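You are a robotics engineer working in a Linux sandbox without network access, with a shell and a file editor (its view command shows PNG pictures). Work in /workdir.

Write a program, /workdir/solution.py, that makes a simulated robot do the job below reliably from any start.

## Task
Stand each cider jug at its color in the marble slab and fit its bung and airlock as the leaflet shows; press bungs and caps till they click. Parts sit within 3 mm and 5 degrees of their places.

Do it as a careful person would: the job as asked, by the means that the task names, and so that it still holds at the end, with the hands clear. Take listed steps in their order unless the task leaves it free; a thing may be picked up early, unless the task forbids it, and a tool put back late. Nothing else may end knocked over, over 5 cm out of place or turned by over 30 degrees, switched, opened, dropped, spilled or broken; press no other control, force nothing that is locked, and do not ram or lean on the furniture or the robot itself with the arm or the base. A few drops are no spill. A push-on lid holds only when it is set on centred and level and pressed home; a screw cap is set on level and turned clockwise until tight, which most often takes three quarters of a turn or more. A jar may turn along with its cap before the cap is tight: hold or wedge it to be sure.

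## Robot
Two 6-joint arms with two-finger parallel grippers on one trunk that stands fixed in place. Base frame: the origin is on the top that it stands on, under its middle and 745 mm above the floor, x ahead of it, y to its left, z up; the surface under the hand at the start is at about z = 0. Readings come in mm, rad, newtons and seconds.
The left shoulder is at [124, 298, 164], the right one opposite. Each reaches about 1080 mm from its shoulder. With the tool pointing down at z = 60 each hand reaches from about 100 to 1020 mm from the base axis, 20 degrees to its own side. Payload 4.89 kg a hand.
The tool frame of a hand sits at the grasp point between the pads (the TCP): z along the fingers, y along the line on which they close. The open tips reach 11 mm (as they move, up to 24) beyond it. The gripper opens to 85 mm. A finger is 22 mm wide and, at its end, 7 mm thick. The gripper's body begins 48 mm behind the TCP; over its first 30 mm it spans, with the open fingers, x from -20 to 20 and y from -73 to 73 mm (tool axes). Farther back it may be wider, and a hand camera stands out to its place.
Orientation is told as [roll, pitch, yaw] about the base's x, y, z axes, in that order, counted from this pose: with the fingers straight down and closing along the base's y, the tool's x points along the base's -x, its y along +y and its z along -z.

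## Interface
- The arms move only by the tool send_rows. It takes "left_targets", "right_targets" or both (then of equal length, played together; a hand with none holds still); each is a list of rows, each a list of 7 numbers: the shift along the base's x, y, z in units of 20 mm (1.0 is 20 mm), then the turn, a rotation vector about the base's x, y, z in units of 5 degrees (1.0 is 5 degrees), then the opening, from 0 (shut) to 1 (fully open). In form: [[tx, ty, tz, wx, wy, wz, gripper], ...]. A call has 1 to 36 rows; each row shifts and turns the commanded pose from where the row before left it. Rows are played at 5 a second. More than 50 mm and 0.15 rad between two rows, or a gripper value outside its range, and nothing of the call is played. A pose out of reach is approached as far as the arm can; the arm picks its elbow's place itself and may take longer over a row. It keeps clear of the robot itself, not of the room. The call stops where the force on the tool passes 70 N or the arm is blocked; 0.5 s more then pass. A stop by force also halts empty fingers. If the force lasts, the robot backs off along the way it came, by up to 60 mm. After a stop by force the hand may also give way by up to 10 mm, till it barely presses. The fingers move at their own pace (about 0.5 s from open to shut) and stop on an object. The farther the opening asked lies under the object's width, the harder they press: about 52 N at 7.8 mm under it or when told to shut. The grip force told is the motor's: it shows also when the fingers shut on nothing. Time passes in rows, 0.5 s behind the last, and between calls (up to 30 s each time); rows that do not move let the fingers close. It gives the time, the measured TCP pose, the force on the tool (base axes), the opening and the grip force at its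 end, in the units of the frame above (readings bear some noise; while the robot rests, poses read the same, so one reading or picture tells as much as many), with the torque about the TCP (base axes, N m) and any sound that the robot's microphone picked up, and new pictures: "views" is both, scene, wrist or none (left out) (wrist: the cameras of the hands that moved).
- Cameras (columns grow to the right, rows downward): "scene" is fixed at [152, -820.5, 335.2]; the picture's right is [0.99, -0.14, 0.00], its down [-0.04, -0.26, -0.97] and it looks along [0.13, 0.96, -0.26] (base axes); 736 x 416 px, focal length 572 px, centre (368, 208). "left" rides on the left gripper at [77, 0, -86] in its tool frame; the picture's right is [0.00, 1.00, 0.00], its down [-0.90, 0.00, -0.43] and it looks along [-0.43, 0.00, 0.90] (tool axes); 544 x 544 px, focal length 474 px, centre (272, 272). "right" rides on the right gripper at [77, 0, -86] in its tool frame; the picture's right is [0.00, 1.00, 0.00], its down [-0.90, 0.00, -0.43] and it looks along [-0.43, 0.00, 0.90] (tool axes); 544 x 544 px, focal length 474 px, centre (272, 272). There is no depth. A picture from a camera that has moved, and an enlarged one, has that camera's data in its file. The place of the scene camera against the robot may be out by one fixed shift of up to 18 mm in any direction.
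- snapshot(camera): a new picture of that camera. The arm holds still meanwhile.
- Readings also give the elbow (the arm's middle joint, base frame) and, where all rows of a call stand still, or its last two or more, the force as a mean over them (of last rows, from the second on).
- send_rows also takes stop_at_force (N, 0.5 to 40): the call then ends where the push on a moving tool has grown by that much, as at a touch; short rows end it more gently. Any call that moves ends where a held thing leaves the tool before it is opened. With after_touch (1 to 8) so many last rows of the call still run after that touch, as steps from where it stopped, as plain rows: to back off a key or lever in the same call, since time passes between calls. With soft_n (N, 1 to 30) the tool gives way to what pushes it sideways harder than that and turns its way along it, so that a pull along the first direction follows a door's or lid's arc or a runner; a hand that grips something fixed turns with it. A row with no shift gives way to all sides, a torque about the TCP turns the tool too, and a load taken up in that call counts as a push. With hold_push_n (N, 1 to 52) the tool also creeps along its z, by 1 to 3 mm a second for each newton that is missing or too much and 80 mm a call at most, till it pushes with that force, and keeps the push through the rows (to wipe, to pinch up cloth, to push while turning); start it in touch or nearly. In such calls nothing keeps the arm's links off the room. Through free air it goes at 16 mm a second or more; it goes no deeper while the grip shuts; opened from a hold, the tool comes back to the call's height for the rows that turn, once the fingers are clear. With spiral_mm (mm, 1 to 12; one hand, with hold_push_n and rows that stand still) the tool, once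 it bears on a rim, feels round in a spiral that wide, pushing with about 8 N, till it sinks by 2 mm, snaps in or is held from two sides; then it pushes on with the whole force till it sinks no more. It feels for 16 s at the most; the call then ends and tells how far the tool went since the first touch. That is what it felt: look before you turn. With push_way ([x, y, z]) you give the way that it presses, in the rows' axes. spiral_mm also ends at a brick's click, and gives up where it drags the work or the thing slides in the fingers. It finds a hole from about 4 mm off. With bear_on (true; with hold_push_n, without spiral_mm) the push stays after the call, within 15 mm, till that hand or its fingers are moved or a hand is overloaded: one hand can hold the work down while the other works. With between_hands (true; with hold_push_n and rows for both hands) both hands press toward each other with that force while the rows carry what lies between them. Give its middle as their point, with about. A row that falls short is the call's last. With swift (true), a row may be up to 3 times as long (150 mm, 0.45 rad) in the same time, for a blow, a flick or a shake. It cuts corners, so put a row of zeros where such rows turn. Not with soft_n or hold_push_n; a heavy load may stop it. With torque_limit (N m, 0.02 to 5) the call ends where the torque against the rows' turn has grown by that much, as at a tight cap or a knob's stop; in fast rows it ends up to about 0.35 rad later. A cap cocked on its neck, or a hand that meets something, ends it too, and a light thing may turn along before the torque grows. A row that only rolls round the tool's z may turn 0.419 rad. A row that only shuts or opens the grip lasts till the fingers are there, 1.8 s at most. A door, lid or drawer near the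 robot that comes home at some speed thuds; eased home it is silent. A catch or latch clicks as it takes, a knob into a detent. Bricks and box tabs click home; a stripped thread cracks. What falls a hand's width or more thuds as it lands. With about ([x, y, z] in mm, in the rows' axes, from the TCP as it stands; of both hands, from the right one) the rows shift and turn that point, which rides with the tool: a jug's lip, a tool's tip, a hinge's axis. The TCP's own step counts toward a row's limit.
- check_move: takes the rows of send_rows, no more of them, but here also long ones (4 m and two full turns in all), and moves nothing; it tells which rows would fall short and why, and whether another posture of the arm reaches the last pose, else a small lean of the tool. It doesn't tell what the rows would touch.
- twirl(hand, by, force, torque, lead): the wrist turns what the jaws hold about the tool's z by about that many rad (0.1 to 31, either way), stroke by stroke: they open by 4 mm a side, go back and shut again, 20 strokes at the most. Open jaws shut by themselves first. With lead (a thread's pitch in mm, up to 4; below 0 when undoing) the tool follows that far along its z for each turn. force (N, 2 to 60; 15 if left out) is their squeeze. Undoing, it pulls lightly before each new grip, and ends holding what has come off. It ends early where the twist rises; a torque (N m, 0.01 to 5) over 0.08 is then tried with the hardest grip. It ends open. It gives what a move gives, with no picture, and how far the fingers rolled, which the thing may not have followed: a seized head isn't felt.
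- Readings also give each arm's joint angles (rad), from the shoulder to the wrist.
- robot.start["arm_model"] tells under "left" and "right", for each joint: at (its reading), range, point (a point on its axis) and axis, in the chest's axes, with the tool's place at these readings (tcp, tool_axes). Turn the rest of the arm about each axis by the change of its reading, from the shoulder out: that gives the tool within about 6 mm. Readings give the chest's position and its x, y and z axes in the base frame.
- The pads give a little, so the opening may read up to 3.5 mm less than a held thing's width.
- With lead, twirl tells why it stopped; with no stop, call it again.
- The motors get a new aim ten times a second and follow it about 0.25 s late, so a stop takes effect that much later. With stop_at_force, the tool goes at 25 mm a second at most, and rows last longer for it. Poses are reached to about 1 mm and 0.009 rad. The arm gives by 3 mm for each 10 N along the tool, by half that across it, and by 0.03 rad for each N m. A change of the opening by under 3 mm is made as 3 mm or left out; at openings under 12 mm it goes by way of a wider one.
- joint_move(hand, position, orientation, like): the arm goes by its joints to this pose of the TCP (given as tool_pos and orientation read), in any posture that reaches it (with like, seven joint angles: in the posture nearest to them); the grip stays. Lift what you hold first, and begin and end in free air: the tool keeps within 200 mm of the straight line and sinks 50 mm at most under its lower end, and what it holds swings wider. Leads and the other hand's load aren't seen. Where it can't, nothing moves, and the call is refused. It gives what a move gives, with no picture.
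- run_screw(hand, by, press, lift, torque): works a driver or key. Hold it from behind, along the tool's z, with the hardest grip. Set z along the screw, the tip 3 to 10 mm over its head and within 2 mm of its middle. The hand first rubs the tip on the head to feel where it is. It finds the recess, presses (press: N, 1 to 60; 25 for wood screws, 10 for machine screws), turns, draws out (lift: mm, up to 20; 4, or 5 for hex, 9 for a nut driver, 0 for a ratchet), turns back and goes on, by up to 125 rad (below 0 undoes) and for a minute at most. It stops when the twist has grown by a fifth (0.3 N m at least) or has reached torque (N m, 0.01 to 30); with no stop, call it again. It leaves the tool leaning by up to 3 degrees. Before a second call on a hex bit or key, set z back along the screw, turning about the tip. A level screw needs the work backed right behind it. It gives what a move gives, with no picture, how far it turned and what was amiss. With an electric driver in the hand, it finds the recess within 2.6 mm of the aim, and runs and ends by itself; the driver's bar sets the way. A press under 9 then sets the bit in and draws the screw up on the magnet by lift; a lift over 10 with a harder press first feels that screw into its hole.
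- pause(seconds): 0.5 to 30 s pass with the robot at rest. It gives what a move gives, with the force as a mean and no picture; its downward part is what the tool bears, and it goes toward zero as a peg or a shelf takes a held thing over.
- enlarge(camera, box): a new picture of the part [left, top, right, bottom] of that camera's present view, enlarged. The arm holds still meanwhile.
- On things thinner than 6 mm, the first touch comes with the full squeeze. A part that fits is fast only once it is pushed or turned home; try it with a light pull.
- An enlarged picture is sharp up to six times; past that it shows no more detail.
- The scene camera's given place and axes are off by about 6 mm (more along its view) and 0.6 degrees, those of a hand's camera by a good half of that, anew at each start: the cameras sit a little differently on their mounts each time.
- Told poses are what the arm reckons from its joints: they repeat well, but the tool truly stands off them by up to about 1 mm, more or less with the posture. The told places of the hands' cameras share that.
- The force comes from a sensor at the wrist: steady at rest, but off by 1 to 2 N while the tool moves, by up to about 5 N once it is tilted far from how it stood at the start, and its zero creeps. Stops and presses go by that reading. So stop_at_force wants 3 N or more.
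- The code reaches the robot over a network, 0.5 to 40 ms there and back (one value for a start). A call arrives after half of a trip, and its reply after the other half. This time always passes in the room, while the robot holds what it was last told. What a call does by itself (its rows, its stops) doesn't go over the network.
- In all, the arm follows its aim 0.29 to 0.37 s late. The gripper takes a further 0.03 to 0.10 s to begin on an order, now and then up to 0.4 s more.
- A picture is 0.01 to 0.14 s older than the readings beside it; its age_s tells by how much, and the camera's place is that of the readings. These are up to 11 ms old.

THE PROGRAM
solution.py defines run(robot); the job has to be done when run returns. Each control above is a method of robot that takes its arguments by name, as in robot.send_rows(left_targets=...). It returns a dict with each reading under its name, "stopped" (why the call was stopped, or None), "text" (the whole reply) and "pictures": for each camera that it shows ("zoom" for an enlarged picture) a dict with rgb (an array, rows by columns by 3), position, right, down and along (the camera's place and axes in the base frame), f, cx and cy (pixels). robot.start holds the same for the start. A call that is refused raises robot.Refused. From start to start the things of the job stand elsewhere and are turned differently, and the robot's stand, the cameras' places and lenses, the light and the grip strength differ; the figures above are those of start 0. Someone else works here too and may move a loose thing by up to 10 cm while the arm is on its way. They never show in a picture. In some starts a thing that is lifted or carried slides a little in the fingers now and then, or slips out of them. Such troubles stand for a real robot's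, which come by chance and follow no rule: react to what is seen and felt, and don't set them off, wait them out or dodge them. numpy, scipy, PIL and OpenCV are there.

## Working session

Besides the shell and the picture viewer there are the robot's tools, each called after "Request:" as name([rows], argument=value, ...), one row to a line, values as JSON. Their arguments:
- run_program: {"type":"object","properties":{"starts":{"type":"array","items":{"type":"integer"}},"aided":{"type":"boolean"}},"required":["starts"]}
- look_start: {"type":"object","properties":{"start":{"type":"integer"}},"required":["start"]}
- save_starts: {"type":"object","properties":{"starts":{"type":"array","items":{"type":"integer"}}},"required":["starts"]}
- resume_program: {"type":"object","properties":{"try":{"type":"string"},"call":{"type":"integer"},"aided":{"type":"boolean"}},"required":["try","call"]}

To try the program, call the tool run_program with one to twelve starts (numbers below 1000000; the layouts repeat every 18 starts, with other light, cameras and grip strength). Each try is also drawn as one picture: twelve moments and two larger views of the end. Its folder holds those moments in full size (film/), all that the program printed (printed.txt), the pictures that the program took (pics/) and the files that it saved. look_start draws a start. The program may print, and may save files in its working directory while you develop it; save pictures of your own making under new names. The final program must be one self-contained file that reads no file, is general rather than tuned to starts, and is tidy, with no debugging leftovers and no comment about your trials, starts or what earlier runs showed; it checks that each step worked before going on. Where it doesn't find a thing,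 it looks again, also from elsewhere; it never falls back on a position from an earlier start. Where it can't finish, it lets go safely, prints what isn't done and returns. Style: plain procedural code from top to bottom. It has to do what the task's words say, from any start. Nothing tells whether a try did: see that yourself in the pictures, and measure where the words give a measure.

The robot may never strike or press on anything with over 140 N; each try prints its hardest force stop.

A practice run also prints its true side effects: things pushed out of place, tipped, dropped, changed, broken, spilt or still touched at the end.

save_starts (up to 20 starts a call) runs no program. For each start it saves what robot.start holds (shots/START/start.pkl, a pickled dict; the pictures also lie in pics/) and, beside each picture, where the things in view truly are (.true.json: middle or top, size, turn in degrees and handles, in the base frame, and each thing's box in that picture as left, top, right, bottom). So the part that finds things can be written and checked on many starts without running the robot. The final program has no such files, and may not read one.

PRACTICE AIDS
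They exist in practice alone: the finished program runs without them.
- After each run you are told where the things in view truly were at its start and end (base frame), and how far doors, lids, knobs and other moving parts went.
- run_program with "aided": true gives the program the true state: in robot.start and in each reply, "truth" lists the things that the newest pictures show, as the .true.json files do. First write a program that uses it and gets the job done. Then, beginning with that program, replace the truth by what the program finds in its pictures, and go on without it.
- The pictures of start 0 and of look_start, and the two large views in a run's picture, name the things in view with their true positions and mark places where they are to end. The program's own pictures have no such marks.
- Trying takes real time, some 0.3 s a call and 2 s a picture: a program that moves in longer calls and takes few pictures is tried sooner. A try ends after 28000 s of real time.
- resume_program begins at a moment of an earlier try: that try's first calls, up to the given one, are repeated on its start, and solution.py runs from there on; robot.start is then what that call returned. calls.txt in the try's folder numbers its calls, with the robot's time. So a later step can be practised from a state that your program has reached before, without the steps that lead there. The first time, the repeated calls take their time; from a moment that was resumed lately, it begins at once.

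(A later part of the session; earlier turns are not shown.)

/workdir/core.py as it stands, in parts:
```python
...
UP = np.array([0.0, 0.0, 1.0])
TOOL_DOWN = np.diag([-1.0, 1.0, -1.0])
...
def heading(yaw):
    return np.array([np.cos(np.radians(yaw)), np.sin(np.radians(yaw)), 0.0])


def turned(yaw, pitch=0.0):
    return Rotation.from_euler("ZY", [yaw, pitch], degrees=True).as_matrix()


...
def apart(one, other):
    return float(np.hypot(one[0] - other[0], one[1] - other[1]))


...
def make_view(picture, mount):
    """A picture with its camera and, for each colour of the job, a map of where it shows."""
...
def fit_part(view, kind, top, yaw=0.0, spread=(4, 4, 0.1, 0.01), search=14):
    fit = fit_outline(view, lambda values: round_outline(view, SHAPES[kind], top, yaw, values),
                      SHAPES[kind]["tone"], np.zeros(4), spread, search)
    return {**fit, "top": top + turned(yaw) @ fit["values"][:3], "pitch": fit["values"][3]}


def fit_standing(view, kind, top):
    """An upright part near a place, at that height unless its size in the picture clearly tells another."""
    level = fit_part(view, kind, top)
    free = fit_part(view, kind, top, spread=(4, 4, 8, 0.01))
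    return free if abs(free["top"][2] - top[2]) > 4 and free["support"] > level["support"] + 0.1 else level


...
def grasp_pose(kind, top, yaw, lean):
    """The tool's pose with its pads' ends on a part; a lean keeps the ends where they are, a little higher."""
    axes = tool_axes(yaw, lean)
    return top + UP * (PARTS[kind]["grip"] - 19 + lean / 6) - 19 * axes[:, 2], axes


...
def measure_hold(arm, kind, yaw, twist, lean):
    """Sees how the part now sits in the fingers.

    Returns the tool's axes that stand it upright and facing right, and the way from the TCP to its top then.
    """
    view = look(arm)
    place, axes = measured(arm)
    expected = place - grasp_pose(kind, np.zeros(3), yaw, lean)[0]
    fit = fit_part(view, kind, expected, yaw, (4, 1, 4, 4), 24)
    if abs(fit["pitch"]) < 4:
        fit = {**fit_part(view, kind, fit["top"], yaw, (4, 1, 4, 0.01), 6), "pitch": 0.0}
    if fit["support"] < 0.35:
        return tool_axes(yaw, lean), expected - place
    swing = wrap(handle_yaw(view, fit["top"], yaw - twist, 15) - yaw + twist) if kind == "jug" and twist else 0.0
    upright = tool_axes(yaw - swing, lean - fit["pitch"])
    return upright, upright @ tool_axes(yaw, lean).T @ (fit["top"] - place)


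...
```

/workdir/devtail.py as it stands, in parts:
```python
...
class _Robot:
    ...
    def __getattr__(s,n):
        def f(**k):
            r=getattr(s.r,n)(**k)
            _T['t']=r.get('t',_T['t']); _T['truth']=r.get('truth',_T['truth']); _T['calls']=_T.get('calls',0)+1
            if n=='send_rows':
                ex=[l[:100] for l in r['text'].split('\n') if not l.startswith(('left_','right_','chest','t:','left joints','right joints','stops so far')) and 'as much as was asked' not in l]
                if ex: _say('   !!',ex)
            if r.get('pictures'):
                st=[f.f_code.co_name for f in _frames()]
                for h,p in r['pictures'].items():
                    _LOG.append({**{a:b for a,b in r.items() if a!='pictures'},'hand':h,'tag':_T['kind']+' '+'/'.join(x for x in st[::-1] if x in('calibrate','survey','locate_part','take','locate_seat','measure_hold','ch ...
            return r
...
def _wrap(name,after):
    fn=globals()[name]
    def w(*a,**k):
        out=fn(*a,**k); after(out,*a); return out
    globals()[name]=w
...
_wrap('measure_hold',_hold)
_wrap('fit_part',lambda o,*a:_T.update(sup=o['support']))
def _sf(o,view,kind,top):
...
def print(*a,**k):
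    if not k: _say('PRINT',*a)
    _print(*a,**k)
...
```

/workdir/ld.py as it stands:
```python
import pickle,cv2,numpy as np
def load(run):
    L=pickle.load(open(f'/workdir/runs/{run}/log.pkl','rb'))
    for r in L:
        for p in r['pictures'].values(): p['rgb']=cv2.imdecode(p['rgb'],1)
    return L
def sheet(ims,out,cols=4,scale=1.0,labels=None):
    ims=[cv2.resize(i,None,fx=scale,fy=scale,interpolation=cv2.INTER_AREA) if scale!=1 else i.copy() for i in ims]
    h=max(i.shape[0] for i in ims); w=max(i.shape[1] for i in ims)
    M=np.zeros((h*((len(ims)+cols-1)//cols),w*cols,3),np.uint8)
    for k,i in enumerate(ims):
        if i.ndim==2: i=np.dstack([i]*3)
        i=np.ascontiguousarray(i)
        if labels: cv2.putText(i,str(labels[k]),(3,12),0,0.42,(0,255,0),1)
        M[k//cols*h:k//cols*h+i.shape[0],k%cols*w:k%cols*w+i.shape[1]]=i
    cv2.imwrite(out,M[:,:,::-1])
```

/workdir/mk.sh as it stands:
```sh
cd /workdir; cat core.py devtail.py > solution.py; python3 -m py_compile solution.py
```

```bash
cd /workdir; sed -n 255,325p core.py; cat > v1.py <<'E'
import sys
from ld import *
L=load(sys.argv[1]); idx=[int(x) for x in sys.argv[2:]]
sheet([list(L[i]['pictures'].values())[0]['rgb'] for i in idx],'/tmp/s.png',min(3,len(idx)),1.0 if len(idx)<4 else 0.8,[f"{i} {L[i]['tag']}" for i in idx])
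E
python3 v1.py 016_start1 61 66 67
```

```text
def fit_part(view, kind, top, yaw=0.0, spread=(4, 4, 0.1, 0.01), search=14):
    fit = fit_outline(view, lambda values: round_outline(view, SHAPES[kind], top, yaw, values),
                      SHAPES[kind]["tone"], np.zeros(4), spread, search)
    return {**fit, "top": top + turned(yaw) @ fit["values"][:3], "pitch": fit["values"][3]}


def fit_standing(view, kind, top):
    """An upright part near a place, at that height unless its size in the picture clearly tells another."""
    level = fit_part(view, kind, top)
    free = fit_part(view, kind, top, spread=(4, 4, 8, 0.01))
    return free if abs(free["top"][2] - top[2]) > 4 and free["support"] > level["support"] + 0.1 else level


def colour_pattern(kind, glaze):
    return {"jug": [(-45, 22, 35, glaze, 1), (-60, 47, 54, glaze, -0.7), (0, 0, 8, "dark", 0.3)],
            "bung": [(0, 8, 14.5, "orange", 1), (-6, 22, 27, "orange", -1), (0, 0, 4, "orange", -0.5)],
            "chamber": [(-24, 0, 14, "grey", 1), (-24, 27, 33, "grey", -0.7), (-20, 0, 8, "white", -0.2)],
            "float": [(0, 0, 9, "white", 1), (0, 15, 19, "white", -0.7)],
            "cap": [(0, 0, 17, "red", 1), (-6, 25, 30, "red", -1)]}[kind]


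def find_part(view, kind, glaze, near, reach):
    """The upright part of this kind that is best seen within reach of a place."""
    least = 0.1 if kind == "chamber" else 0.5
    fits = [{**fit_standing(view, kind, top), "score": score}
            for top, score in candidates(view, colour_pattern(kind, glaze), near, reach, 6) if score > least]
    return max((fit for fit in fits if fit["support"] > 0.5), key=lambda fit: fit["support"] + fit["score"] / 2, default=None)


def find_fitted(view, kind, glaze, near, reach):
    """A part that sits on top of the jug of this colour in the slab (or that jug itself)."""
    lip, score = candidates(view, colour_pattern("jug", glaze), at_height(near, PARTS["jug"]["seat"]), reach, 1)[0]
    if score < 0.3:
        return None
    fit = fit_part(view, kind, at_height(fit_part(view, "jug", lip)["top"], PARTS[kind]["seat"]), search=8)
    return fit if fit["support"] > 0.35 else None


def handle_yaw(view, top, near, reach):
    """The way that a jug's handle points: that in which both of its sides show as edges."""
    yaws = near + np.arange(-reach, reach, 0.5)
    across = np.arange(-5.5, 5.6, 0.25)
    middles = top + HANDLE[:, :1] * np.array([[heading(yaw)] for yaw in yaws]) + HANDLE[:, 1:] * UP
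    spots = middles[:, :, None] + across[:, None] * np.array([[[heading(yaw + 90)]] for yaw in yaws])
    tones = np.log(sample(view["rgb"], project(view, spots).reshape(len(yaws), -1, 2)) + 20).reshape(spots.shape)
    change = np.tanh(np.linalg.norm(tones[:, :, 4:] - tones[:, :, :-4], axis=3) / 0.3)
    side = np.exp(-0.5 * ((across[2:-2] - 3.4) / 0.6) ** 2)
    return wrap(yaws[np.sqrt((change @ side) * (change @ side[::-1])).mean(axis=1).argmax()])


# ---------------------------------------------------------------- moving an arm

def measured(arm):
    axes = Rotation.from_euler("xyz", arm.reply[arm.hand + "_orientation"]).as_matrix() @ TOOL_DOWN
    return np.array(arm.reply[arm.hand + "_tool_pos"], float), axes


def push_felt(arm):
    return arm.reply[arm.hand + "_ft_force"][2]


def holds(arm):
    return arm.reply[arm.hand + "_finger_force"] > 3 and arm.reply[arm.hand + "_gripper_width"] > 12


def make_row(shift, turn, opening):
    return [*map(float, shift / 20), *map(float, np.degrees(turn) / 5), float(np.clip(opening / FULL_OPENING, 0, 1))]


def send(arm, place, axes, step=40.0, rest=0, **options):
    """Moves the tool on a straight line, keeps track of the commanded pose and tells whether it got through."""
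```

View /tmp/s.png

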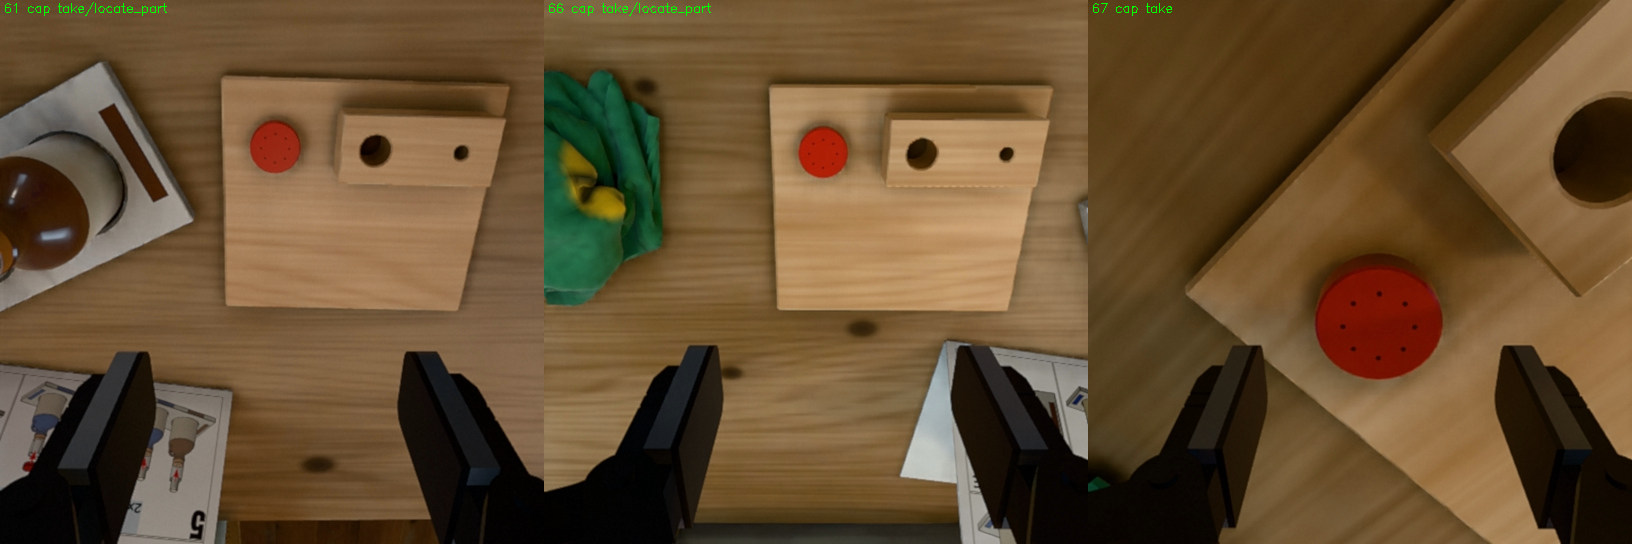

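```bash
cd /workdir; sed -n 325,345p core.py; python3 v1.py 016_start1 19 21 26 32 37 52
```

```text
    """Moves the tool on a straight line, keeps track of the commanded pose and tells whether it got through."""
    shift, turn = place - arm.place, Rotation.from_matrix(axes @ arm.axes.T).as_rotvec()
    count = int(max(1, np.ceil(np.linalg.norm(shift) / step), np.ceil(np.linalg.norm(turn) / 0.14)))
    rows = [make_row(shift / count, turn / count, arm.opening)] * count + [make_row(0 * shift, 0 * turn, arm.opening)] * rest
    for first in range(0, len(rows), 36):
        arm.reply = arm.robot.send_rows(**{arm.hand + "_targets": rows[first:first + 36]}, views="none", **options)
        arm.clicked = arm.clicked or any(line.startswith("heard") and ("snap" in line or "click" in line)
                                         for line in arm.reply["text"].splitlines())
        if arm.reply["stopped"]:
            break
    reached, reached_axes = measured(arm)
    if not arm.reply["stopped"]:
        free = not options and np.linalg.norm(reached - place) < 3 and abs(push_felt(arm)) < 10
        arm.place, arm.axes = place + (0.25 * (reached - place) if free else 0), axes
    elif "measured" in arm.reply["stopped"]:
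        arm.place, arm.axes = reached, reached_axes
    else:
        share = np.clip((reached - arm.place) @ shift / max(shift @ shift, 1e-9), -20, 1)
        arm.place = arm.place + share * shift
        arm.axes = Rotation.from_rotvec(max(share, 0) * turn).as_matrix() @ arm.axes
    return not arm.reply["stopped"]
```

View /tmp/s.png

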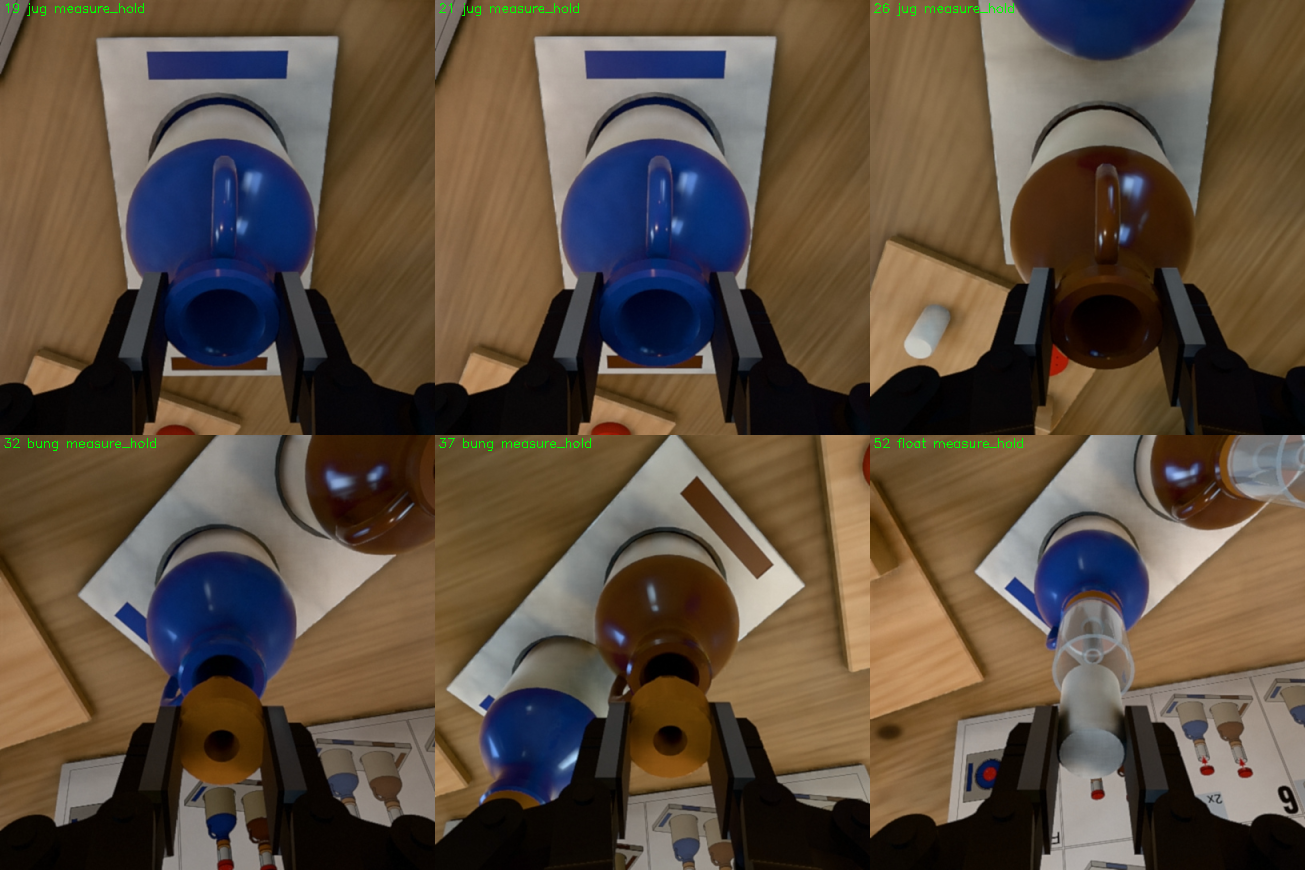

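```bash
cd /workdir; cat > h1.py <<'E'
import sys,time
from ld import *
import core
from core import *
NM={'jug':'stoneware','bung':'bung','chamber':'chamber','float':'float','cap':'airlock cap','slab':'slab'}
def true(r,kind,near):
    c=[t for t in r['truth'] if NM[kind] in t['name']]
    t=min(c,key=lambda t:apart(t['centre'],near))
    return np.array([*t['centre'][:2],t['foot_top_z'][1]])-(heading(t['yaw']) if kind=='jug' else 0),t
def pose(r):
    h=r['hand']
    return np.array(r[h+'_tool_pos']),Rotation.from_euler("xyz", r[h + "_orientation"]).as_matrix() @ TOOL_DOWN
def draw(view,fit,z=2,half=130,c=None):
    im=cv2.resize(view['picture']['rgb'],None,fx=z,fy=z,interpolation=cv2.INTER_CUBIC)
    im=(255*(im/255.)**0.7).astype(np.uint8)
    for e,g in zip(fit['edges'],fit['good']):
        cv2.circle(im,tuple(int(round(v)) for v in (e+0.5)*z-0.5),1,(0,255,0) if g>0.5 else (255,0,255),-1)
    c=((fit['edges'].max(0)+fit['edges'].min(0))/2*z).astype(int)
    im=cv2.copyMakeBorder(im,half*z,half*z,half*z,half*z,0)
    return im[c[1]:c[1]+2*half*z,c[0]:c[0]+2*half*z]
if __name__=='__main__':
  L=load(sys.argv[1]); ims=[];lab=[]
  for i,r in enumerate(L):
    if 'measure_hold' not in r['tag']: continue
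    kind=r['tag'].split()[0]
    view=make_view(r['pictures'][r['hand']],r['mount'])
    p,ax=pose(r); yaw=np.degrees(np.arctan2(-ax[0,1],ax[1,1])); lean=np.degrees(np.arcsin(ax[2,0]))
    exp=p-grasp_pose(kind,np.zeros(3),yaw,lean)[0]
    tr,t=true(r,kind,exp)
    out=[]
    for dz in (-6,-3,0,3,6):
        f=fit_part(view,kind,exp+dz*UP,yaw,(3,1,2,0.01),8)
        out.append(f)
    f=max(out,key=lambda f:f['support'])
    print(i,kind,'true slide',((tr-exp)@turned(yaw)).round(1),'err',((f['top']-tr)@turned(yaw)).round(1),[round(o['support'],2) for o in out])
    ims.append(draw(view,f,2 if kind!='jug' else 1,100 if kind!='jug' else 200)); lab.append(i)
  sheet(ims,'/tmp/s.png',4,1.0,lab)
E
python3 h1.py 016_start1
```

```text
Traceback (most recent call last):
  File "/workdir/h1.py", line 27, in <module>
    p,ax=pose(r); yaw=np.degrees(np.arctan2(-ax[0,1],ax[1,1])); lean=np.degrees(np.arcsin(ax[2,0]))
         ~~~~^^^
  File "/workdir/h1.py", line 12, in pose
    return np.array(r[h+'_tool_pos']),Rotation.from_euler("xyz", r[h + "_orientation"]).as_matrix() @ TOOL_DOWN
                    ~^^^^^^^^^^^^^^^
KeyError: 'left_tool_pos'
```

View /tmp/s.png

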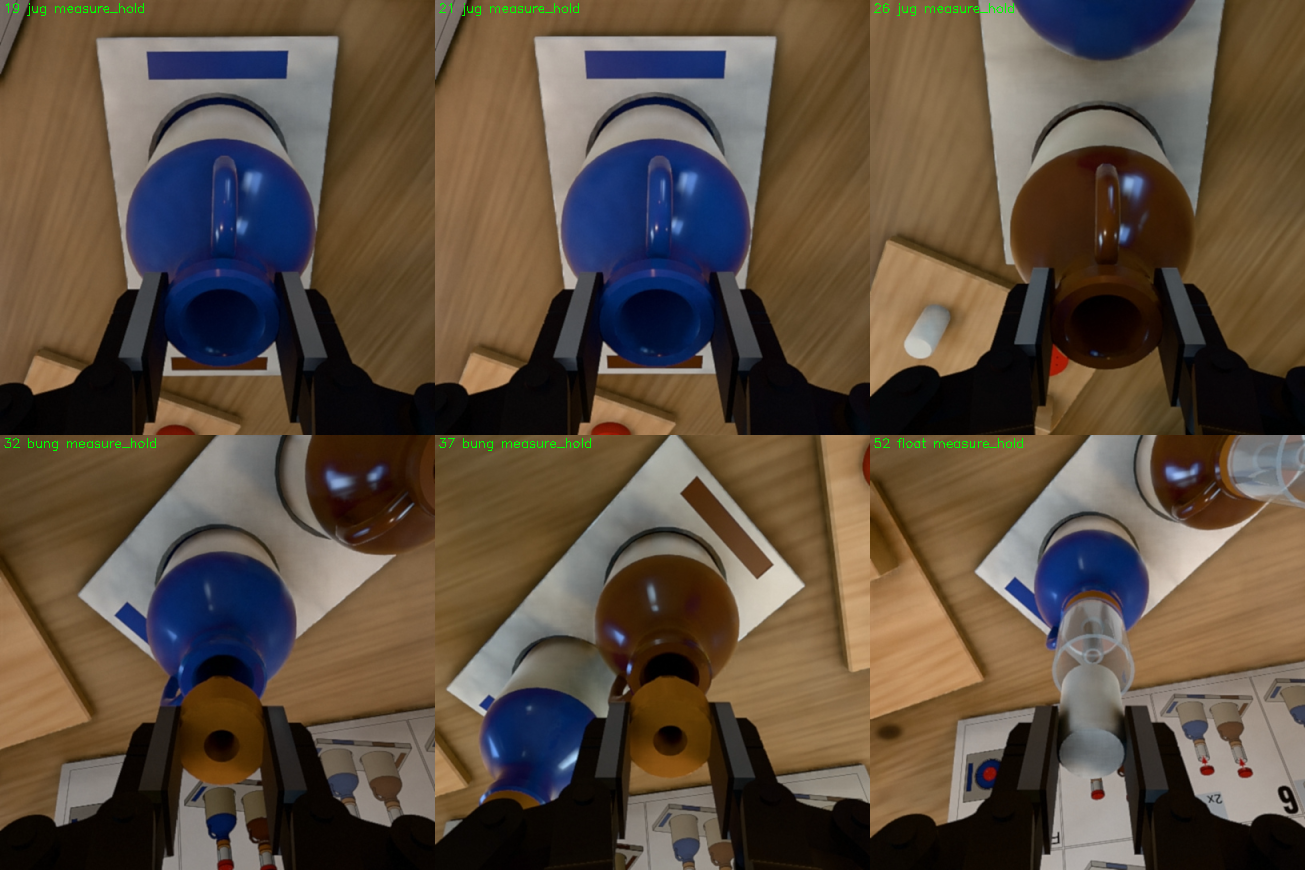

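```bash
cd /workdir; python3 - <<'E'
s=open('core.py').read()
old=s[s.index('def fit_standing'):s.index('def colour_pattern')]
new='''def fit_standing(view, kind, top):
    """An upright part near a place, at that height unless its size in the picture clearly tells another."""
    level = fit_part(view, kind, top)
    if level["support"] > 0.6:
        return level
    sight = (view["place"] - top) / (view["place"] - top)[2]
    others = [fit_part(view, kind, top + rise * sight, spread=(4, 4, 4, 0.01)) for rise in (-12, -6, 6, 12)]
    free = max(others, key=lambda fit: fit["support"])
    return free if free["support"] > level["support"] + 0.2 else level


'''
s=s.replace(old,new)
old=s[s.index('    fit = fit_part(view, kind, expected, yaw, (4, 1, 4, 4), 24)'):s.index('    if fit["support"] < 0.35:\n        return tool_axes')]
new='''    fits = [fit_part(view, kind, expected + rise * UP, yaw, (2, 1, 2, 0.01), 8) for rise in (0, -3, 3, -6, 6, -9)]
    fit = max(fits, key=lambda fit: fit["support"])
'''
s=s.replace(old,new)
open('core.py','w').write(s)
s=open('devtail.py').read()
s=s.replace("'hand':h,'tag'","**({a:b for a,b in _T['arms'][h].reply.items() if a.startswith(h)} if h in _T.get('arms',{}) else {}),'hand':h,'tag'")
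s=s.replace("_wrap('fit_part',lambda o,*a:_T.update(sup=o['support']))","_wrap('fit_part',lambda o,*a:_T.update(sup=max(o['support'],_T.get('sup',0))))\n_wrap('look',lambda o,*a:_T.update(sup=0))")
open('devtail.py','w').write(s)
E
./mk.sh
```

```text
(no output)
```

Request:
run_program(starts=[3,4,8,10,11,12], aided=true)

```text
start 3: the program ran to its end; ended at 486 s after 423 calls; force stops 0; side effects: none; picture: runs/017_start3/film.png
truly, at the start (base frame, mm): marble jug slab middle [315.0, 88.0, 9.0], turned -79.0 degrees; brown stoneware jug middle [366.0, -191.0, 83.0], turned -51.0 degrees; airlock chamber middle [265.0, -174.0, 55.0], turned -86.0 degrees; airlock float middle [373.0, -295.0, 31.0], turned -86.0 degrees; blue stoneware jug middle [367.0, 418.0, 83.0], turned -52.0 degrees; airlock chamber middle [265.0, 437.0, 55.0], turned -87.0 degrees; airlock float middle [371.0, 314.0, 31.0], turned -87.0 degrees; rubber bung middle [269.0, -237.0, 46.0], turned -86.0 degrees; airlock cap middle [278.0, -310.0, 18.0], turned -86.0 degrees; rubber bung middle [268.0, 374.0, 46.0], turned -87.0 degrees; airlock cap middle [277.0, 302.0, 18.0], turned -87.0 degrees; airlock leaflet middle [586.0, 59.0, 133.0], turned -101.0 degrees; blue jug board middle [323.0, 372.0, 24.0], turned -87.0 degrees; brown jug board middle [324.0, -238.0, 24.0], turned -86.0 degrees
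truly, at the end (base frame, mm): marble jug slab middle [315.0, 88.0, 9.0], turned -79.0 degrees; brown stoneware jug middle [304.0, 141.0, 77.0], turned -79.0 degrees; airlock chamber middle [303.0, 143.0, 167.0], turned -79.0 degrees; airlock float middle [303.0, 143.0, 182.0], turned -79.0 degrees; blue stoneware jug middle [502.0, 108.0, 38.0], turned 155.0 degrees; airlock chamber middle [262.0, 434.0, 55.0], turned -87.0 degrees; airlock float middle [369.0, 312.0, 31.0], turned -87.0 degrees; rubber bung middle [304.0, 142.0, 146.0], turned -85.0 degrees; airlock cap middle [303.0, 143.0, 205.0], turned -79.0 degrees; rubber bung middle [264.0, 369.0, 46.0], turned -109.0 degrees; airlock cap middle [274.0, 299.0, 18.0], turned -87.0 degrees; small green t-shirt middle [318.0, -526.0, 32.0], its own corners (two of the hem, then the upper outer ends) [[241.0, -531.0, 2.0], [311.0, -523.0, 1.0], [370.0, -620.0, 1.0], [264.0, -456.0, 1.0]], the middle of its top edge [409.0, -551.0, 2.0], 20% lying open; blue jug board middle [320.0, 369.0, 24.0], turned -87.0 degrees; brown jug board middle [324.0, -238.0, 24.0], turned -86.0 degrees
blue bung: the jug in the slab is not to be seen
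blue bung: the jug in the slab is not to be seen
blue bung: the jug in the slab is not to be seen
blue bung: the jug in the slab is not to be seen
Not done: blue bung, blue chamber, blue float, blue cap

start 4: the program ran to its end; ended at 404 s after 416 calls; force stops 0; side effects: none; picture: runs/017_start4/film.png
truly, at the start (base frame, mm): marble jug slab middle [274.0, 108.0, 9.0], turned -106.0 degrees; brown stoneware jug middle [370.0, -146.0, 83.0], turned -55.0 degrees; airlock chamber middle [270.0, -122.0, 55.0], turned -90.0 degrees; airlock float middle [370.0, -250.0, 31.0], turned -90.0 degrees; blue stoneware jug middle [380.0, 466.0, 83.0], turned -56.0 degrees; airlock chamber middle [280.0, 492.0, 55.0], turned -91.0 degrees; airlock float middle [377.0, 362.0, 31.0], turned -91.0 degrees; rubber bung middle [270.0, -185.0, 46.0], turned -90.0 degrees; airlock cap middle [275.0, -258.0, 18.0], turned -90.0 degrees; rubber bung middle [279.0, 429.0, 46.0], turned -91.0 degrees; airlock cap middle [282.0, 356.0, 18.0], turned -91.0 degrees; airlock leaflet middle [594.0, 145.0, 133.0], turned -96.0 degrees; brown jug board middle [325.0, -190.0, 24.0], turned -90.0 degrees
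truly, at the end (base frame, mm): marble jug slab middle [274.0, 108.0, 9.0], turned -106.0 degrees; brown stoneware jug middle [289.0, 162.0, 77.0], turned -106.0 degrees; airlock chamber middle [289.0, 163.0, 167.0], turned -105.0 degrees; airlock float middle [290.0, 161.0, 182.0], turned -105.0 degrees; blue stoneware jug middle [261.0, 55.0, 77.0], turned -104.0 degrees; airlock chamber middle [280.0, 493.0, 55.0], turned -91.0 degrees; airlock float middle [377.0, 362.0, 31.0], turned -91.0 degrees; rubber bung middle [289.0, 162.0, 146.0], turned -106.0 degrees; airlock cap middle [289.0, 163.0, 205.0], turned -106.0 degrees; airlock cap middle [282.0, 356.0, 18.0], turned -91.0 degrees; small green t-shirt middle [317.0, -476.0, 32.0], its own corners (two of the hem, then the upper outer ends) [[241.0, -481.0, 2.0], [311.0, -473.0, 1.0], [370.0, -570.0, 1.0], [264.0, -406.0, 1.0]], the middle of its top edge [409.0, -502.0, 2.0], 20% lying open; blue jug board middle [334.0, 423.0, 24.0], turned -91.0 degrees
blue chamber: the chamber is not to be seen
blue chamber: the chamber is not to be seen
blue chamber: the chamber is not to be seen
blue chamber: the chamber is not to be seen
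Not done: blue chamber, blue float, blue cap

start 8: the program ran to its end; ended at 442 s after 392 calls; force stops 0; side effects: none; picture: runs/017_start8/film.png
truly, at the start (base frame, mm): marble jug slab middle [297.0, 77.0, 9.0], turned -87.0 degrees; brown stoneware jug middle [370.0, -196.0, 83.0], turned -55.0 degrees; airlock chamber middle [270.0, -172.0, 55.0], turned -90.0 degrees; airlock float middle [370.0, -300.0, 31.0], turned -90.0 degrees; blue stoneware jug middle [364.0, 413.0, 83.0], turned -57.0 degrees; airlock float middle [359.0, 309.0, 31.0], turned -92.0 degrees; rubber bung middle [270.0, -235.0, 46.0], turned -90.0 degrees; airlock cap middle [275.0, -308.0, 18.0], turned -90.0 degrees; rubber bung middle [262.0, 378.0, 46.0], turned -92.0 degrees; airlock cap middle [264.0, 304.0, 18.0], turned -92.0 degrees; airlock leaflet middle [581.0, 77.0, 133.0], turned -100.0 degrees; blue jug board middle [316.0, 370.0, 24.0], turned -92.0 degrees; brown jug board middle [325.0, -240.0, 24.0], turned -90.0 degrees
truly, at the end (base frame, mm): marble jug slab middle [297.0, 78.0, 9.0], turned -87.0 degrees; brown stoneware jug middle [295.0, 133.0, 77.0], turned -87.0 degrees; airlock chamber middle [295.0, 134.0, 167.0], turned -87.0 degrees; airlock float middle [296.0, 134.0, 182.0], turned -86.0 degrees; blue stoneware jug middle [301.0, 22.0, 77.0], turned -87.0 degrees; airlock chamber middle [301.0, 22.0, 167.0], turned -87.0 degrees; airlock float middle [302.0, 22.0, 182.0], turned -87.0 degrees; rubber bung middle [295.0, 134.0, 146.0], turned -87.0 degrees; airlock cap middle [296.0, 134.0, 205.0], turned -87.0 degrees; rubber bung middle [301.0, 23.0, 146.0], turned -87.0 degrees; airlock cap middle [301.0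, 22.0, 205.0], turned -87.0 degrees; small green t-shirt middle [318.0, -526.0, 32.0], its own corners (two of the hem, then the upper outer ends) [[241.0, -531.0, 2.0], [311.0, -523.0, 1.0], [370.0, -620.0, 1.0], [264.0, -456.0, 1.0]], the middle of its top edge [409.0, -551.0, 2.0], 20% lying open; blue jug board middle [316.0, 370.0, 24.0], turned -92.0 degrees; brown jug board middle [325.0, -240.0, 24.0], turned -90.0 degrees
Both jugs stand in the slab with bungs and airlocks fitted.

start 10: the program ran to its end; ended at 418 s after 374 calls; force stops 0; side effects: none; picture: runs/017_start10/film.png
truly, at the start (base frame, mm): marble jug slab middle [330.0, 99.0, 9.0], turned -92.0 degrees; brown stoneware jug middle [376.0, -147.0, 83.0], turned -58.0 degrees; airlock chamber middle [277.0, -119.0, 55.0], turned -93.0 degrees; airlock float middle [371.0, -251.0, 31.0], turned -93.0 degrees; blue stoneware jug middle [367.0, 453.0, 83.0], turned -61.0 degrees; airlock float middle [355.0, 349.0, 31.0], turned -96.0 degrees; rubber bung middle [274.0, -182.0, 46.0], turned -93.0 degrees; airlock cap middle [276.0, -255.0, 18.0], turned -93.0 degrees; rubber bung middle [263.0, 425.0, 46.0], turned -96.0 degrees; airlock cap middle [260.0, 351.0, 18.0], turned -96.0 degrees; airlock leaflet middle [589.0, 124.0, 133.0], turned -98.0 degrees; blue jug board middle [317.0, 414.0, 24.0], turned -96.0 degrees; brown jug board middle [329.0, -189.0, 24.0], turned -93.0 degrees
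truly, at the end (base frame, mm): marble jug slab middle [330.0, 99.0, 9.0], turned -92.0 degrees; brown stoneware jug middle [332.0, 155.0, 77.0], turned -92.0 degrees; airlock chamber middle [333.0, 156.0, 167.0], turned -91.0 degrees; airlock float middle [333.0, 157.0, 182.0], turned -92.0 degrees; blue stoneware jug middle [329.0, 44.0, 77.0], turned -91.0 degrees; airlock chamber middle [329.0, 45.0, 167.0], turned -94.0 degrees; airlock float middle [329.0, 43.0, 182.0], turned -91.0 degrees; rubber bung middle [332.0, 156.0, 146.0], turned -92.0 degrees; airlock cap middle [333.0, 156.0, 205.0], turned -92.0 degrees; rubber bung middle [329.0, 45.0, 146.0], turned -92.0 degrees; airlock cap middle [330.0, 45.0, 205.0], turned -92.0 degrees; small green t-shirt middle [318.0, -476.0, 32.0], its own corners (two of the hem, then the upper outer ends) [[241.0, -481.0, 2.0], [311.0, -473.0, 1.0], [370.0, -570.0, 1.0], [264.0, -406.0, 1.0]], the middle of its top edge [409.0, -501.0, 2.0], 20% lying open; blue jug board middle [317.0, 414.0, 24.0], turned -96.0 degrees
Both jugs stand in the slab with bungs and airlocks fitted.

start 11: the program ran to its end; ended at 496 s after 431 calls; force stops 0; side effects: none; picture: runs/017_start11/film.png
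truly, at the start (base frame, mm): marble jug slab middle [273.0, 88.0, 9.0], turned -88.0 degrees; brown stoneware jug middle [366.0, -141.0, 83.0], turned -52.0 degrees; airlock chamber middle [264.0, -122.0, 55.0], turned -87.0 degrees; airlock float middle [370.0, -245.0, 31.0], turned -87.0 degrees; blue stoneware jug middle [380.0, 453.0, 83.0], turned -59.0 degrees; airlock chamber middle [282.0, 483.0, 55.0], turned -94.0 degrees; airlock float middle [373.0, 349.0, 31.0], turned -94.0 degrees; rubber bung middle [267.0, -185.0, 46.0], turned -87.0 degrees; airlock cap middle [275.0, -258.0, 18.0], turned -87.0 degrees; rubber bung middle [278.0, 420.0, 46.0], turned -94.0 degrees; airlock cap middle [278.0, 347.0, 18.0], turned -94.0 degrees; airlock leaflet middle [601.0, 162.0, 133.0], turned -95.0 degrees; brown jug board middle [322.0, -188.0, 24.0], turned -87.0 degrees
truly, at the end (base frame, mm): marble jug slab middle [273.0, 88.0, 9.0], turned -88.0 degrees; brown stoneware jug middle [434.0, 42.0, 39.0], turned -109.0 degrees; airlock chamber middle [265.0, -122.0, 55.0], turned -87.0 degrees; airlock float middle [371.0, -245.0, 31.0], turned -87.0 degrees; blue stoneware jug middle [276.0, 33.0, 77.0], turned -88.0 degrees; airlock chamber middle [277.0, 34.0, 167.0], turned -88.0 degrees; airlock float middle [277.0, 34.0, 182.0], turned -89.0 degrees; rubber bung middle [270.0, -184.0, 46.0], turned -90.0 degrees; airlock cap middle [277.0, -257.0, 18.0], turned -87.0 degrees; rubber bung middle [276.0, 34.0, 146.0], turned -89.0 degrees; airlock cap middle [277.0, 34.0, 205.0], turned -88.0 degrees; small green t-shirt middle [317.0, -476.0, 32.0], its own corners (two of the hem, then the upper outer ends) [[241.0, -481.0, 2.0], [311.0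, -473.0, 1.0], [370.0, -570.0, 1.0], [264.0, -406.0, 1.0]], the middle of its top edge [409.0, -502.0, 2.0], 20% lying open; blue jug board middle [332.0, 411.0, 24.0], turned -94.0 degrees
brown bung: the jug in the slab is not to be seen
brown bung: the jug in the slab is not to be seen
brown bung: the jug in the slab is not to be seen
brown bung: the jug in the slab is not to be seen
Not done: brown bung, brown chamber, brown float, brown cap

start 12: the program ran to its end; ended at 436 s after 382 calls; force stops 1, the hardest at 89 N; side effects: none; picture: runs/017_start12/film.png
truly, at the start (base frame, mm): brown stoneware jug middle [370.0, -146.0, 83.0], turned -55.0 degrees; airlock chamber middle [270.0, -122.0, 55.0], turned -90.0 degrees; blue stoneware jug middle [367.0, 439.0, 83.0], turned -66.0 degrees; airlock chamber middle [272.0, 482.0, 55.0], turned -101.0 degrees; airlock float middle [346.0, 337.0, 31.0], turned -101.0 degrees; rubber bung middle [270.0, -185.0, 46.0], turned -90.0 degrees; rubber bung middle [261.0, 420.0, 46.0], turned -101.0 degrees; airlock cap middle [252.0, 347.0, 18.0], turned -101.0 degrees; airlock leaflet middle [611.0, 120.0, 133.0], turned -91.0 degrees; brown jug board middle [325.0, -190.0, 24.0], turned -90.0 degrees
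truly, at the end (base frame, mm): marble jug slab middle [293.0, 94.0, 9.0], turned -106.0 degrees; brown stoneware jug middle [310.0, 148.0, 77.0], turned -106.0 degrees; airlock chamber middle [310.0, 149.0, 167.0], turned -106.0 degrees; airlock float middle [310.0, 150.0, 182.0], turned -106.0 degrees; blue stoneware jug middle [277.0, 41.0, 77.0], turned -106.0 degrees; airlock chamber middle [278.0, 42.0, 167.0], turned -107.0 degrees; airlock float middle [278.0, 41.0, 182.0], turned -107.0 degrees; rubber bung middle [310.0, 149.0, 146.0], turned -106.0 degrees; airlock cap middle [310.0, 149.0, 205.0], turned -106.0 degrees; rubber bung middle [278.0, 42.0, 146.0], turned -105.0 degrees; airlock cap middle [278.0, 42.0, 205.0], turned -107.0 degrees; small green t-shirt middle [318.0, -476.0, 32.0], its own corners (two of the hem, then the upper outer ends) [[241.0, -481.0, 2.0], [311.0, -473.0, 1.0], [370.0, -570.0, 1.0], [264.0, -406.0, 1.0]], the middle of its top edge [409.0, -501.0, 2.0], 20% lying open; blue jug board middle [314.0, 405.0, 24.0], turned -101.0 degrees
Both jugs stand in the slab with bungs and airlocks fitted.
```

```bash
cd /workdir; sed -n 9,50p runs/017_start3/out.txt | cut -c1-170; echo ------; sed -n 9,52p runs/017_start11/out.txt | cut -c1-170
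```

```text
[51] ===== left jug call 43
[52] #15 seek jug [365.7, 417.0, 154.0] sup 0.92 err [-0.7, -1.8, 0.0] tyaw -52.0 tilt 0 
[52] handle -50.5 err [-0.7, -1.8, 0.0] tyaw -52.0 tilt 0
[52] grasp (180, 0) facing -50.5
[57] #16 close [0.8, 1.5, 0.0] sup 0.78 err [0.1, -0.3, 0.0] tyaw -52.0 tilt 0
[57] handle -51.5 err [0.1, -0.3, 0.0] tyaw -52.0 tilt 0
[69] #17 seek slab [313.7, 88.1, 18.0] sup 0.94 err [-1.3, 0.1, 0.0] tyaw -79.0 tilt 0 -78.3
[74] handle -82.8 err [0.5, -1.2, 0.4] tyaw -83.0 tilt 0
[74] #18 hold: slide [-0.9, -0.8, -1.4] turn [0.0, 0.0, 4.5] sup 0.69 w 33.6 err [0.6, -1.1, 0.4] tyaw -83.0 tilt 0
[77]   guard 6 stopped off [0.3, -0.4, 4.0] F [0.6, 0.0, -5.3]
[82] #19 seek jug in the slab [323.2, 34.8, 148.0] sup 0.78 err [-0.7, -0.2, 0.0] tyaw -79.0 tilt 0 
[82] #19 close [-0.0, 0.0, 0.0] sup 0.78 err [-0.7, -0.2, 0.0] tyaw -79.0 tilt 0
[82] handle -77.3 err [-0.7, -0.2, 0.0] tyaw -79.0 tilt 0
[86] ===== right jug call 70
[88] #20 seek jug [365.8, -190.1, 154.0] sup 0.76 err [0.4, 0.1, 0.0] tyaw -51.0 tilt 0 
[88] handle -49.5 err [0.4, 0.1, 0.0] tyaw -51.0 tilt 0
[88] grasp (180, 0) facing -49.5
[93] #21 close [0.2, -0.3, 0.1] sup 0.82 err [0.6, -0.2, 0.1] tyaw -51.0 tilt 0
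[93] handle -50.5 err [0.6, -0.2, 0.1] tyaw -51.0 tilt 0
[104] #22 seek slab [314.7, 87.7, 18.0] sup 0.80 err [-0.3, -0.3, 0.0] tyaw -79.0 tilt 0 -78.3
[109] handle -78.8 err [0.2, -0.2, 0.5] tyaw -79.0 tilt 0
[109] #23 hold: slide [-0.4, -0.1, 0.0] turn [0.0, 0.0, 0.5] sup 0.75 w 33.9 err [0.2, -0.2, 0.5] tyaw -79.0 tilt 0
[113]   guard 6 stopped off [0.0, -0.8, 4.6] F [-0.2, 0.0, -5.4]
[118] #24 seek jug in the slab [303.4, 142.6, 148.0] sup 0.75 err [-0.4, 0.6, 0.0] tyaw -79.0 tilt 0 
[118] #24 close [-0.0, 0.0, 0.0] sup 0.74 err [-0.4, 0.6, 0.0] tyaw -79.0 tilt 0
[118] handle -77.3 err [-0.4, 0.6, 0.0] tyaw -79.0 tilt 0
[122] ===== left bung call 97
[124] #26 seek bung [267.1, 374.1, 60.0] sup 0.73 err [-0.9, 0.1, -0.0] tyaw -87.0 tilt 0 
[124] grasp (45, 0) facing -87.1
[128] #27 close [-0.5, -1.2, 0.0] sup 0.72 err [-1.4, -1.1, -0.0] tyaw -87.0 tilt 0
[139] #28 seek jug in the slab [323.4, 33.3, 148.0] sup 0.82 err [-0.4, -1.7, 0.0] tyaw -79.0 tilt 0 
[142] #29 hold: slide [2.4, -2.5, -3.8] turn [0.0, 0.0, -0.0] sup 0.49 w 29.3 err [0.6, -3.1, -4.1] tyaw -78.0 tilt 0
[146]   guard 9 stopped off [0.2, -0.6, 6.7] F [0.4, -0.5, -0.8]
[165]    !! ['heard: thud']
[168] PRINT blue bung: the jug in the slab is not to be seen
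[179]   guard 6 stopped off [0.7, 0.6, 3.4] F [0.7, 0.6, 0.5]
[185] #39 seek bung [266.7, 372.8, 60.0] sup 0.70 err [-1.3, -0.2, -0.0] tyaw -88.0 tilt 0 
[185] grasp (45, 0) facing -87.3
[189] #40 close [-0.7, -1.1, 0.0] sup 0.72 err [-2.0, -1.3, -0.0] tyaw -88.0 tilt 0
[217] PRINT blue bung: the jug in the slab is not to be seen
[229]   guard 6 stopped off [0.4, -0.0, 3.9] F [-0.1, 0.2, 0.1]
[235] #50 seek bung [265.5, 371.6, 60.0] sup 0.70 err [-1.5, -0.4, -0.0] tyaw -94.0 tilt 0 
------
[57] ===== left jug call 52
[58] #18 seek jug [379.9, 453.4, 154.0] sup 0.91 err [0.4, -0.5, 0.0] tyaw -59.0 tilt 0 
[58] handle -57.0 err [0.4, -0.5, 0.0] tyaw -59.0 tilt 0
[58] grasp (180, 0) facing -57.0
[64] #19 close [-0.7, -0.4, 0.0] sup 0.76 err [-0.3, -0.9, 0.1] tyaw -59.0 tilt 0
[64] handle -59.0 err [-0.3, -0.9, 0.1] tyaw -59.0 tilt 0
[75] #20 seek slab [273.2, 88.6, 18.0] sup 0.93 err [0.2, 0.6, 0.0] tyaw -88.0 tilt 0 -88.4
[80] handle -88.4 err [-1.2, -0.9, 0.3] tyaw -88.0 tilt 0
[80] #21 hold: slide [-1.1, 0.5, 0.4] turn [-0.0, -0.0, 0.0] sup 0.60 w 33.9 err [-1.2, -0.9, 0.3] tyaw -88.0 tilt 0
[83]   guard 6 stopped off [1.3, -0.3, 4.7] F [-0.4, -0.1, -5.1]
[89] #22 seek jug in the slab [275.8, 34.1, 148.0] sup 0.77 err [-1.1, 0.1, 0.0] tyaw -88.0 tilt 0 
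[89] #22 close [0.0, 0.0, 0.0] sup 0.80 err [-1.1, 0.1, 0.0] tyaw -88.0 tilt 0
[89] handle -86.9 err [-1.1, 0.1, 0.0] tyaw -88.0 tilt 0
[92] ===== right jug call 79
[95] #23 seek jug [365.5, -140.2, 154.0] sup 0.80 err [0.1, 0.0, -0.0] tyaw -52.0 tilt 0 
[95] handle -51.0 err [0.1, 0.0, -0.0] tyaw -52.0 tilt 0
[95] grasp (180, 0) facing -51.0
[100] #24 close [0.1, -1.3, -0.0] sup 0.77 err [0.1, -1.2, -0.0] tyaw -52.0 tilt 0
[100] handle -52.5 err [0.1, -1.2, -0.0] tyaw -52.0 tilt 0
[112] #25 seek slab [274.0, 88.0, 18.0] sup 0.82 err [1.0, 0.0, 0.0] tyaw -88.0 tilt 0 -88.3
[117] handle -88.3 err [-0.1, -0.9, 0.4] tyaw -88.0 tilt 0
[117] #26 hold: slide [0.0, -0.2, -0.5] turn [0.0, 0.0, 0.0] sup 0.75 w 33.9 err [-0.1, -0.9, 0.4] tyaw -88.0 tilt 0
[121]   guard 6 stopped off [-0.5, 0.2, 4.1] F [0.1, -0.5, -4.9]
[126] #27 seek jug in the slab [272.4, 144.1, 148.0] sup 0.67 err [0.4, 0.1, 0.0] tyaw -88.0 tilt 0 
[126] #27 close [0.0, 0.0, 0.0] sup 0.67 err [0.4, 0.1, 0.0] tyaw -88.0 tilt 0
[126] handle -88.8 err [0.4, 0.1, 0.0] tyaw -88.0 tilt 0
[130] ===== left bung call 106
[133] #29 seek bung [277.1, 419.5, 60.0] sup 0.64 err [-0.9, -0.5, -0.0] tyaw -94.0 tilt 0 
[133] grasp (45, 0) facing -93.8
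[137] #30 close [0.1, -0.1, 0.0] sup 0.71 err [-0.8, -0.6, -0.0] tyaw -94.0 tilt 0
[149] #31 seek jug in the slab [276.8, 33.3, 148.0] sup 0.83 err [-0.1, -0.7, -0.0] tyaw -88.0 tilt 0 
[152] #32 hold: slide [2.3, -0.4, -3.6] turn [0.0, 0.0, 0.0] sup 0.52 w 29.6 err [1.1, -1.4, -3.6] tyaw -89.0 tilt 0
[155]   guard 9 stopped off [-0.0, -0.2, 8.1] F [-0.3, -0.2, -5.4]
[164]   guard 5 stopped off [-0.1, -0.5, 11.7] F [-0.5, 0.8, 0.5]
[170]    !! ['heard: snap']
[170]   press [4, 10, 14, 19, 23, 25, 28] z 183.8 True
[176] ===== right bung call 144
[180] #34 seek bung [267.3, -185.5, 60.0] sup 0.79 err [0.3, -0.5, -0.0] tyaw -87.0 tilt 0 
[180] grasp (45, 0) facing -87.2
[184] #35 close [-0.5, 0.4, 0.0] sup 0.73 err [-0.2, -0.1, 0.0] tyaw -87.0 tilt 0
[194] #36 seek jug in the slab [272.1, 143.8, 148.0] sup 0.73 err [0.1, -0.2, 0.0] tyaw -88.0 tilt 0 
[198] #37 hold: slide [2.6, 0.6, -4.0] turn [0.0, 0.0, 0.0] sup 0.55 w 29.2 err [2.3, -1.2, -3.4] tyaw -88.0 tilt 0
[201]   guard 9 stopped off [0.5, 0.6, 6.9] F [-0.1, -1.0, 0.7]
[224] PRINT brown bung: the jug in the slab is not to be seen
```

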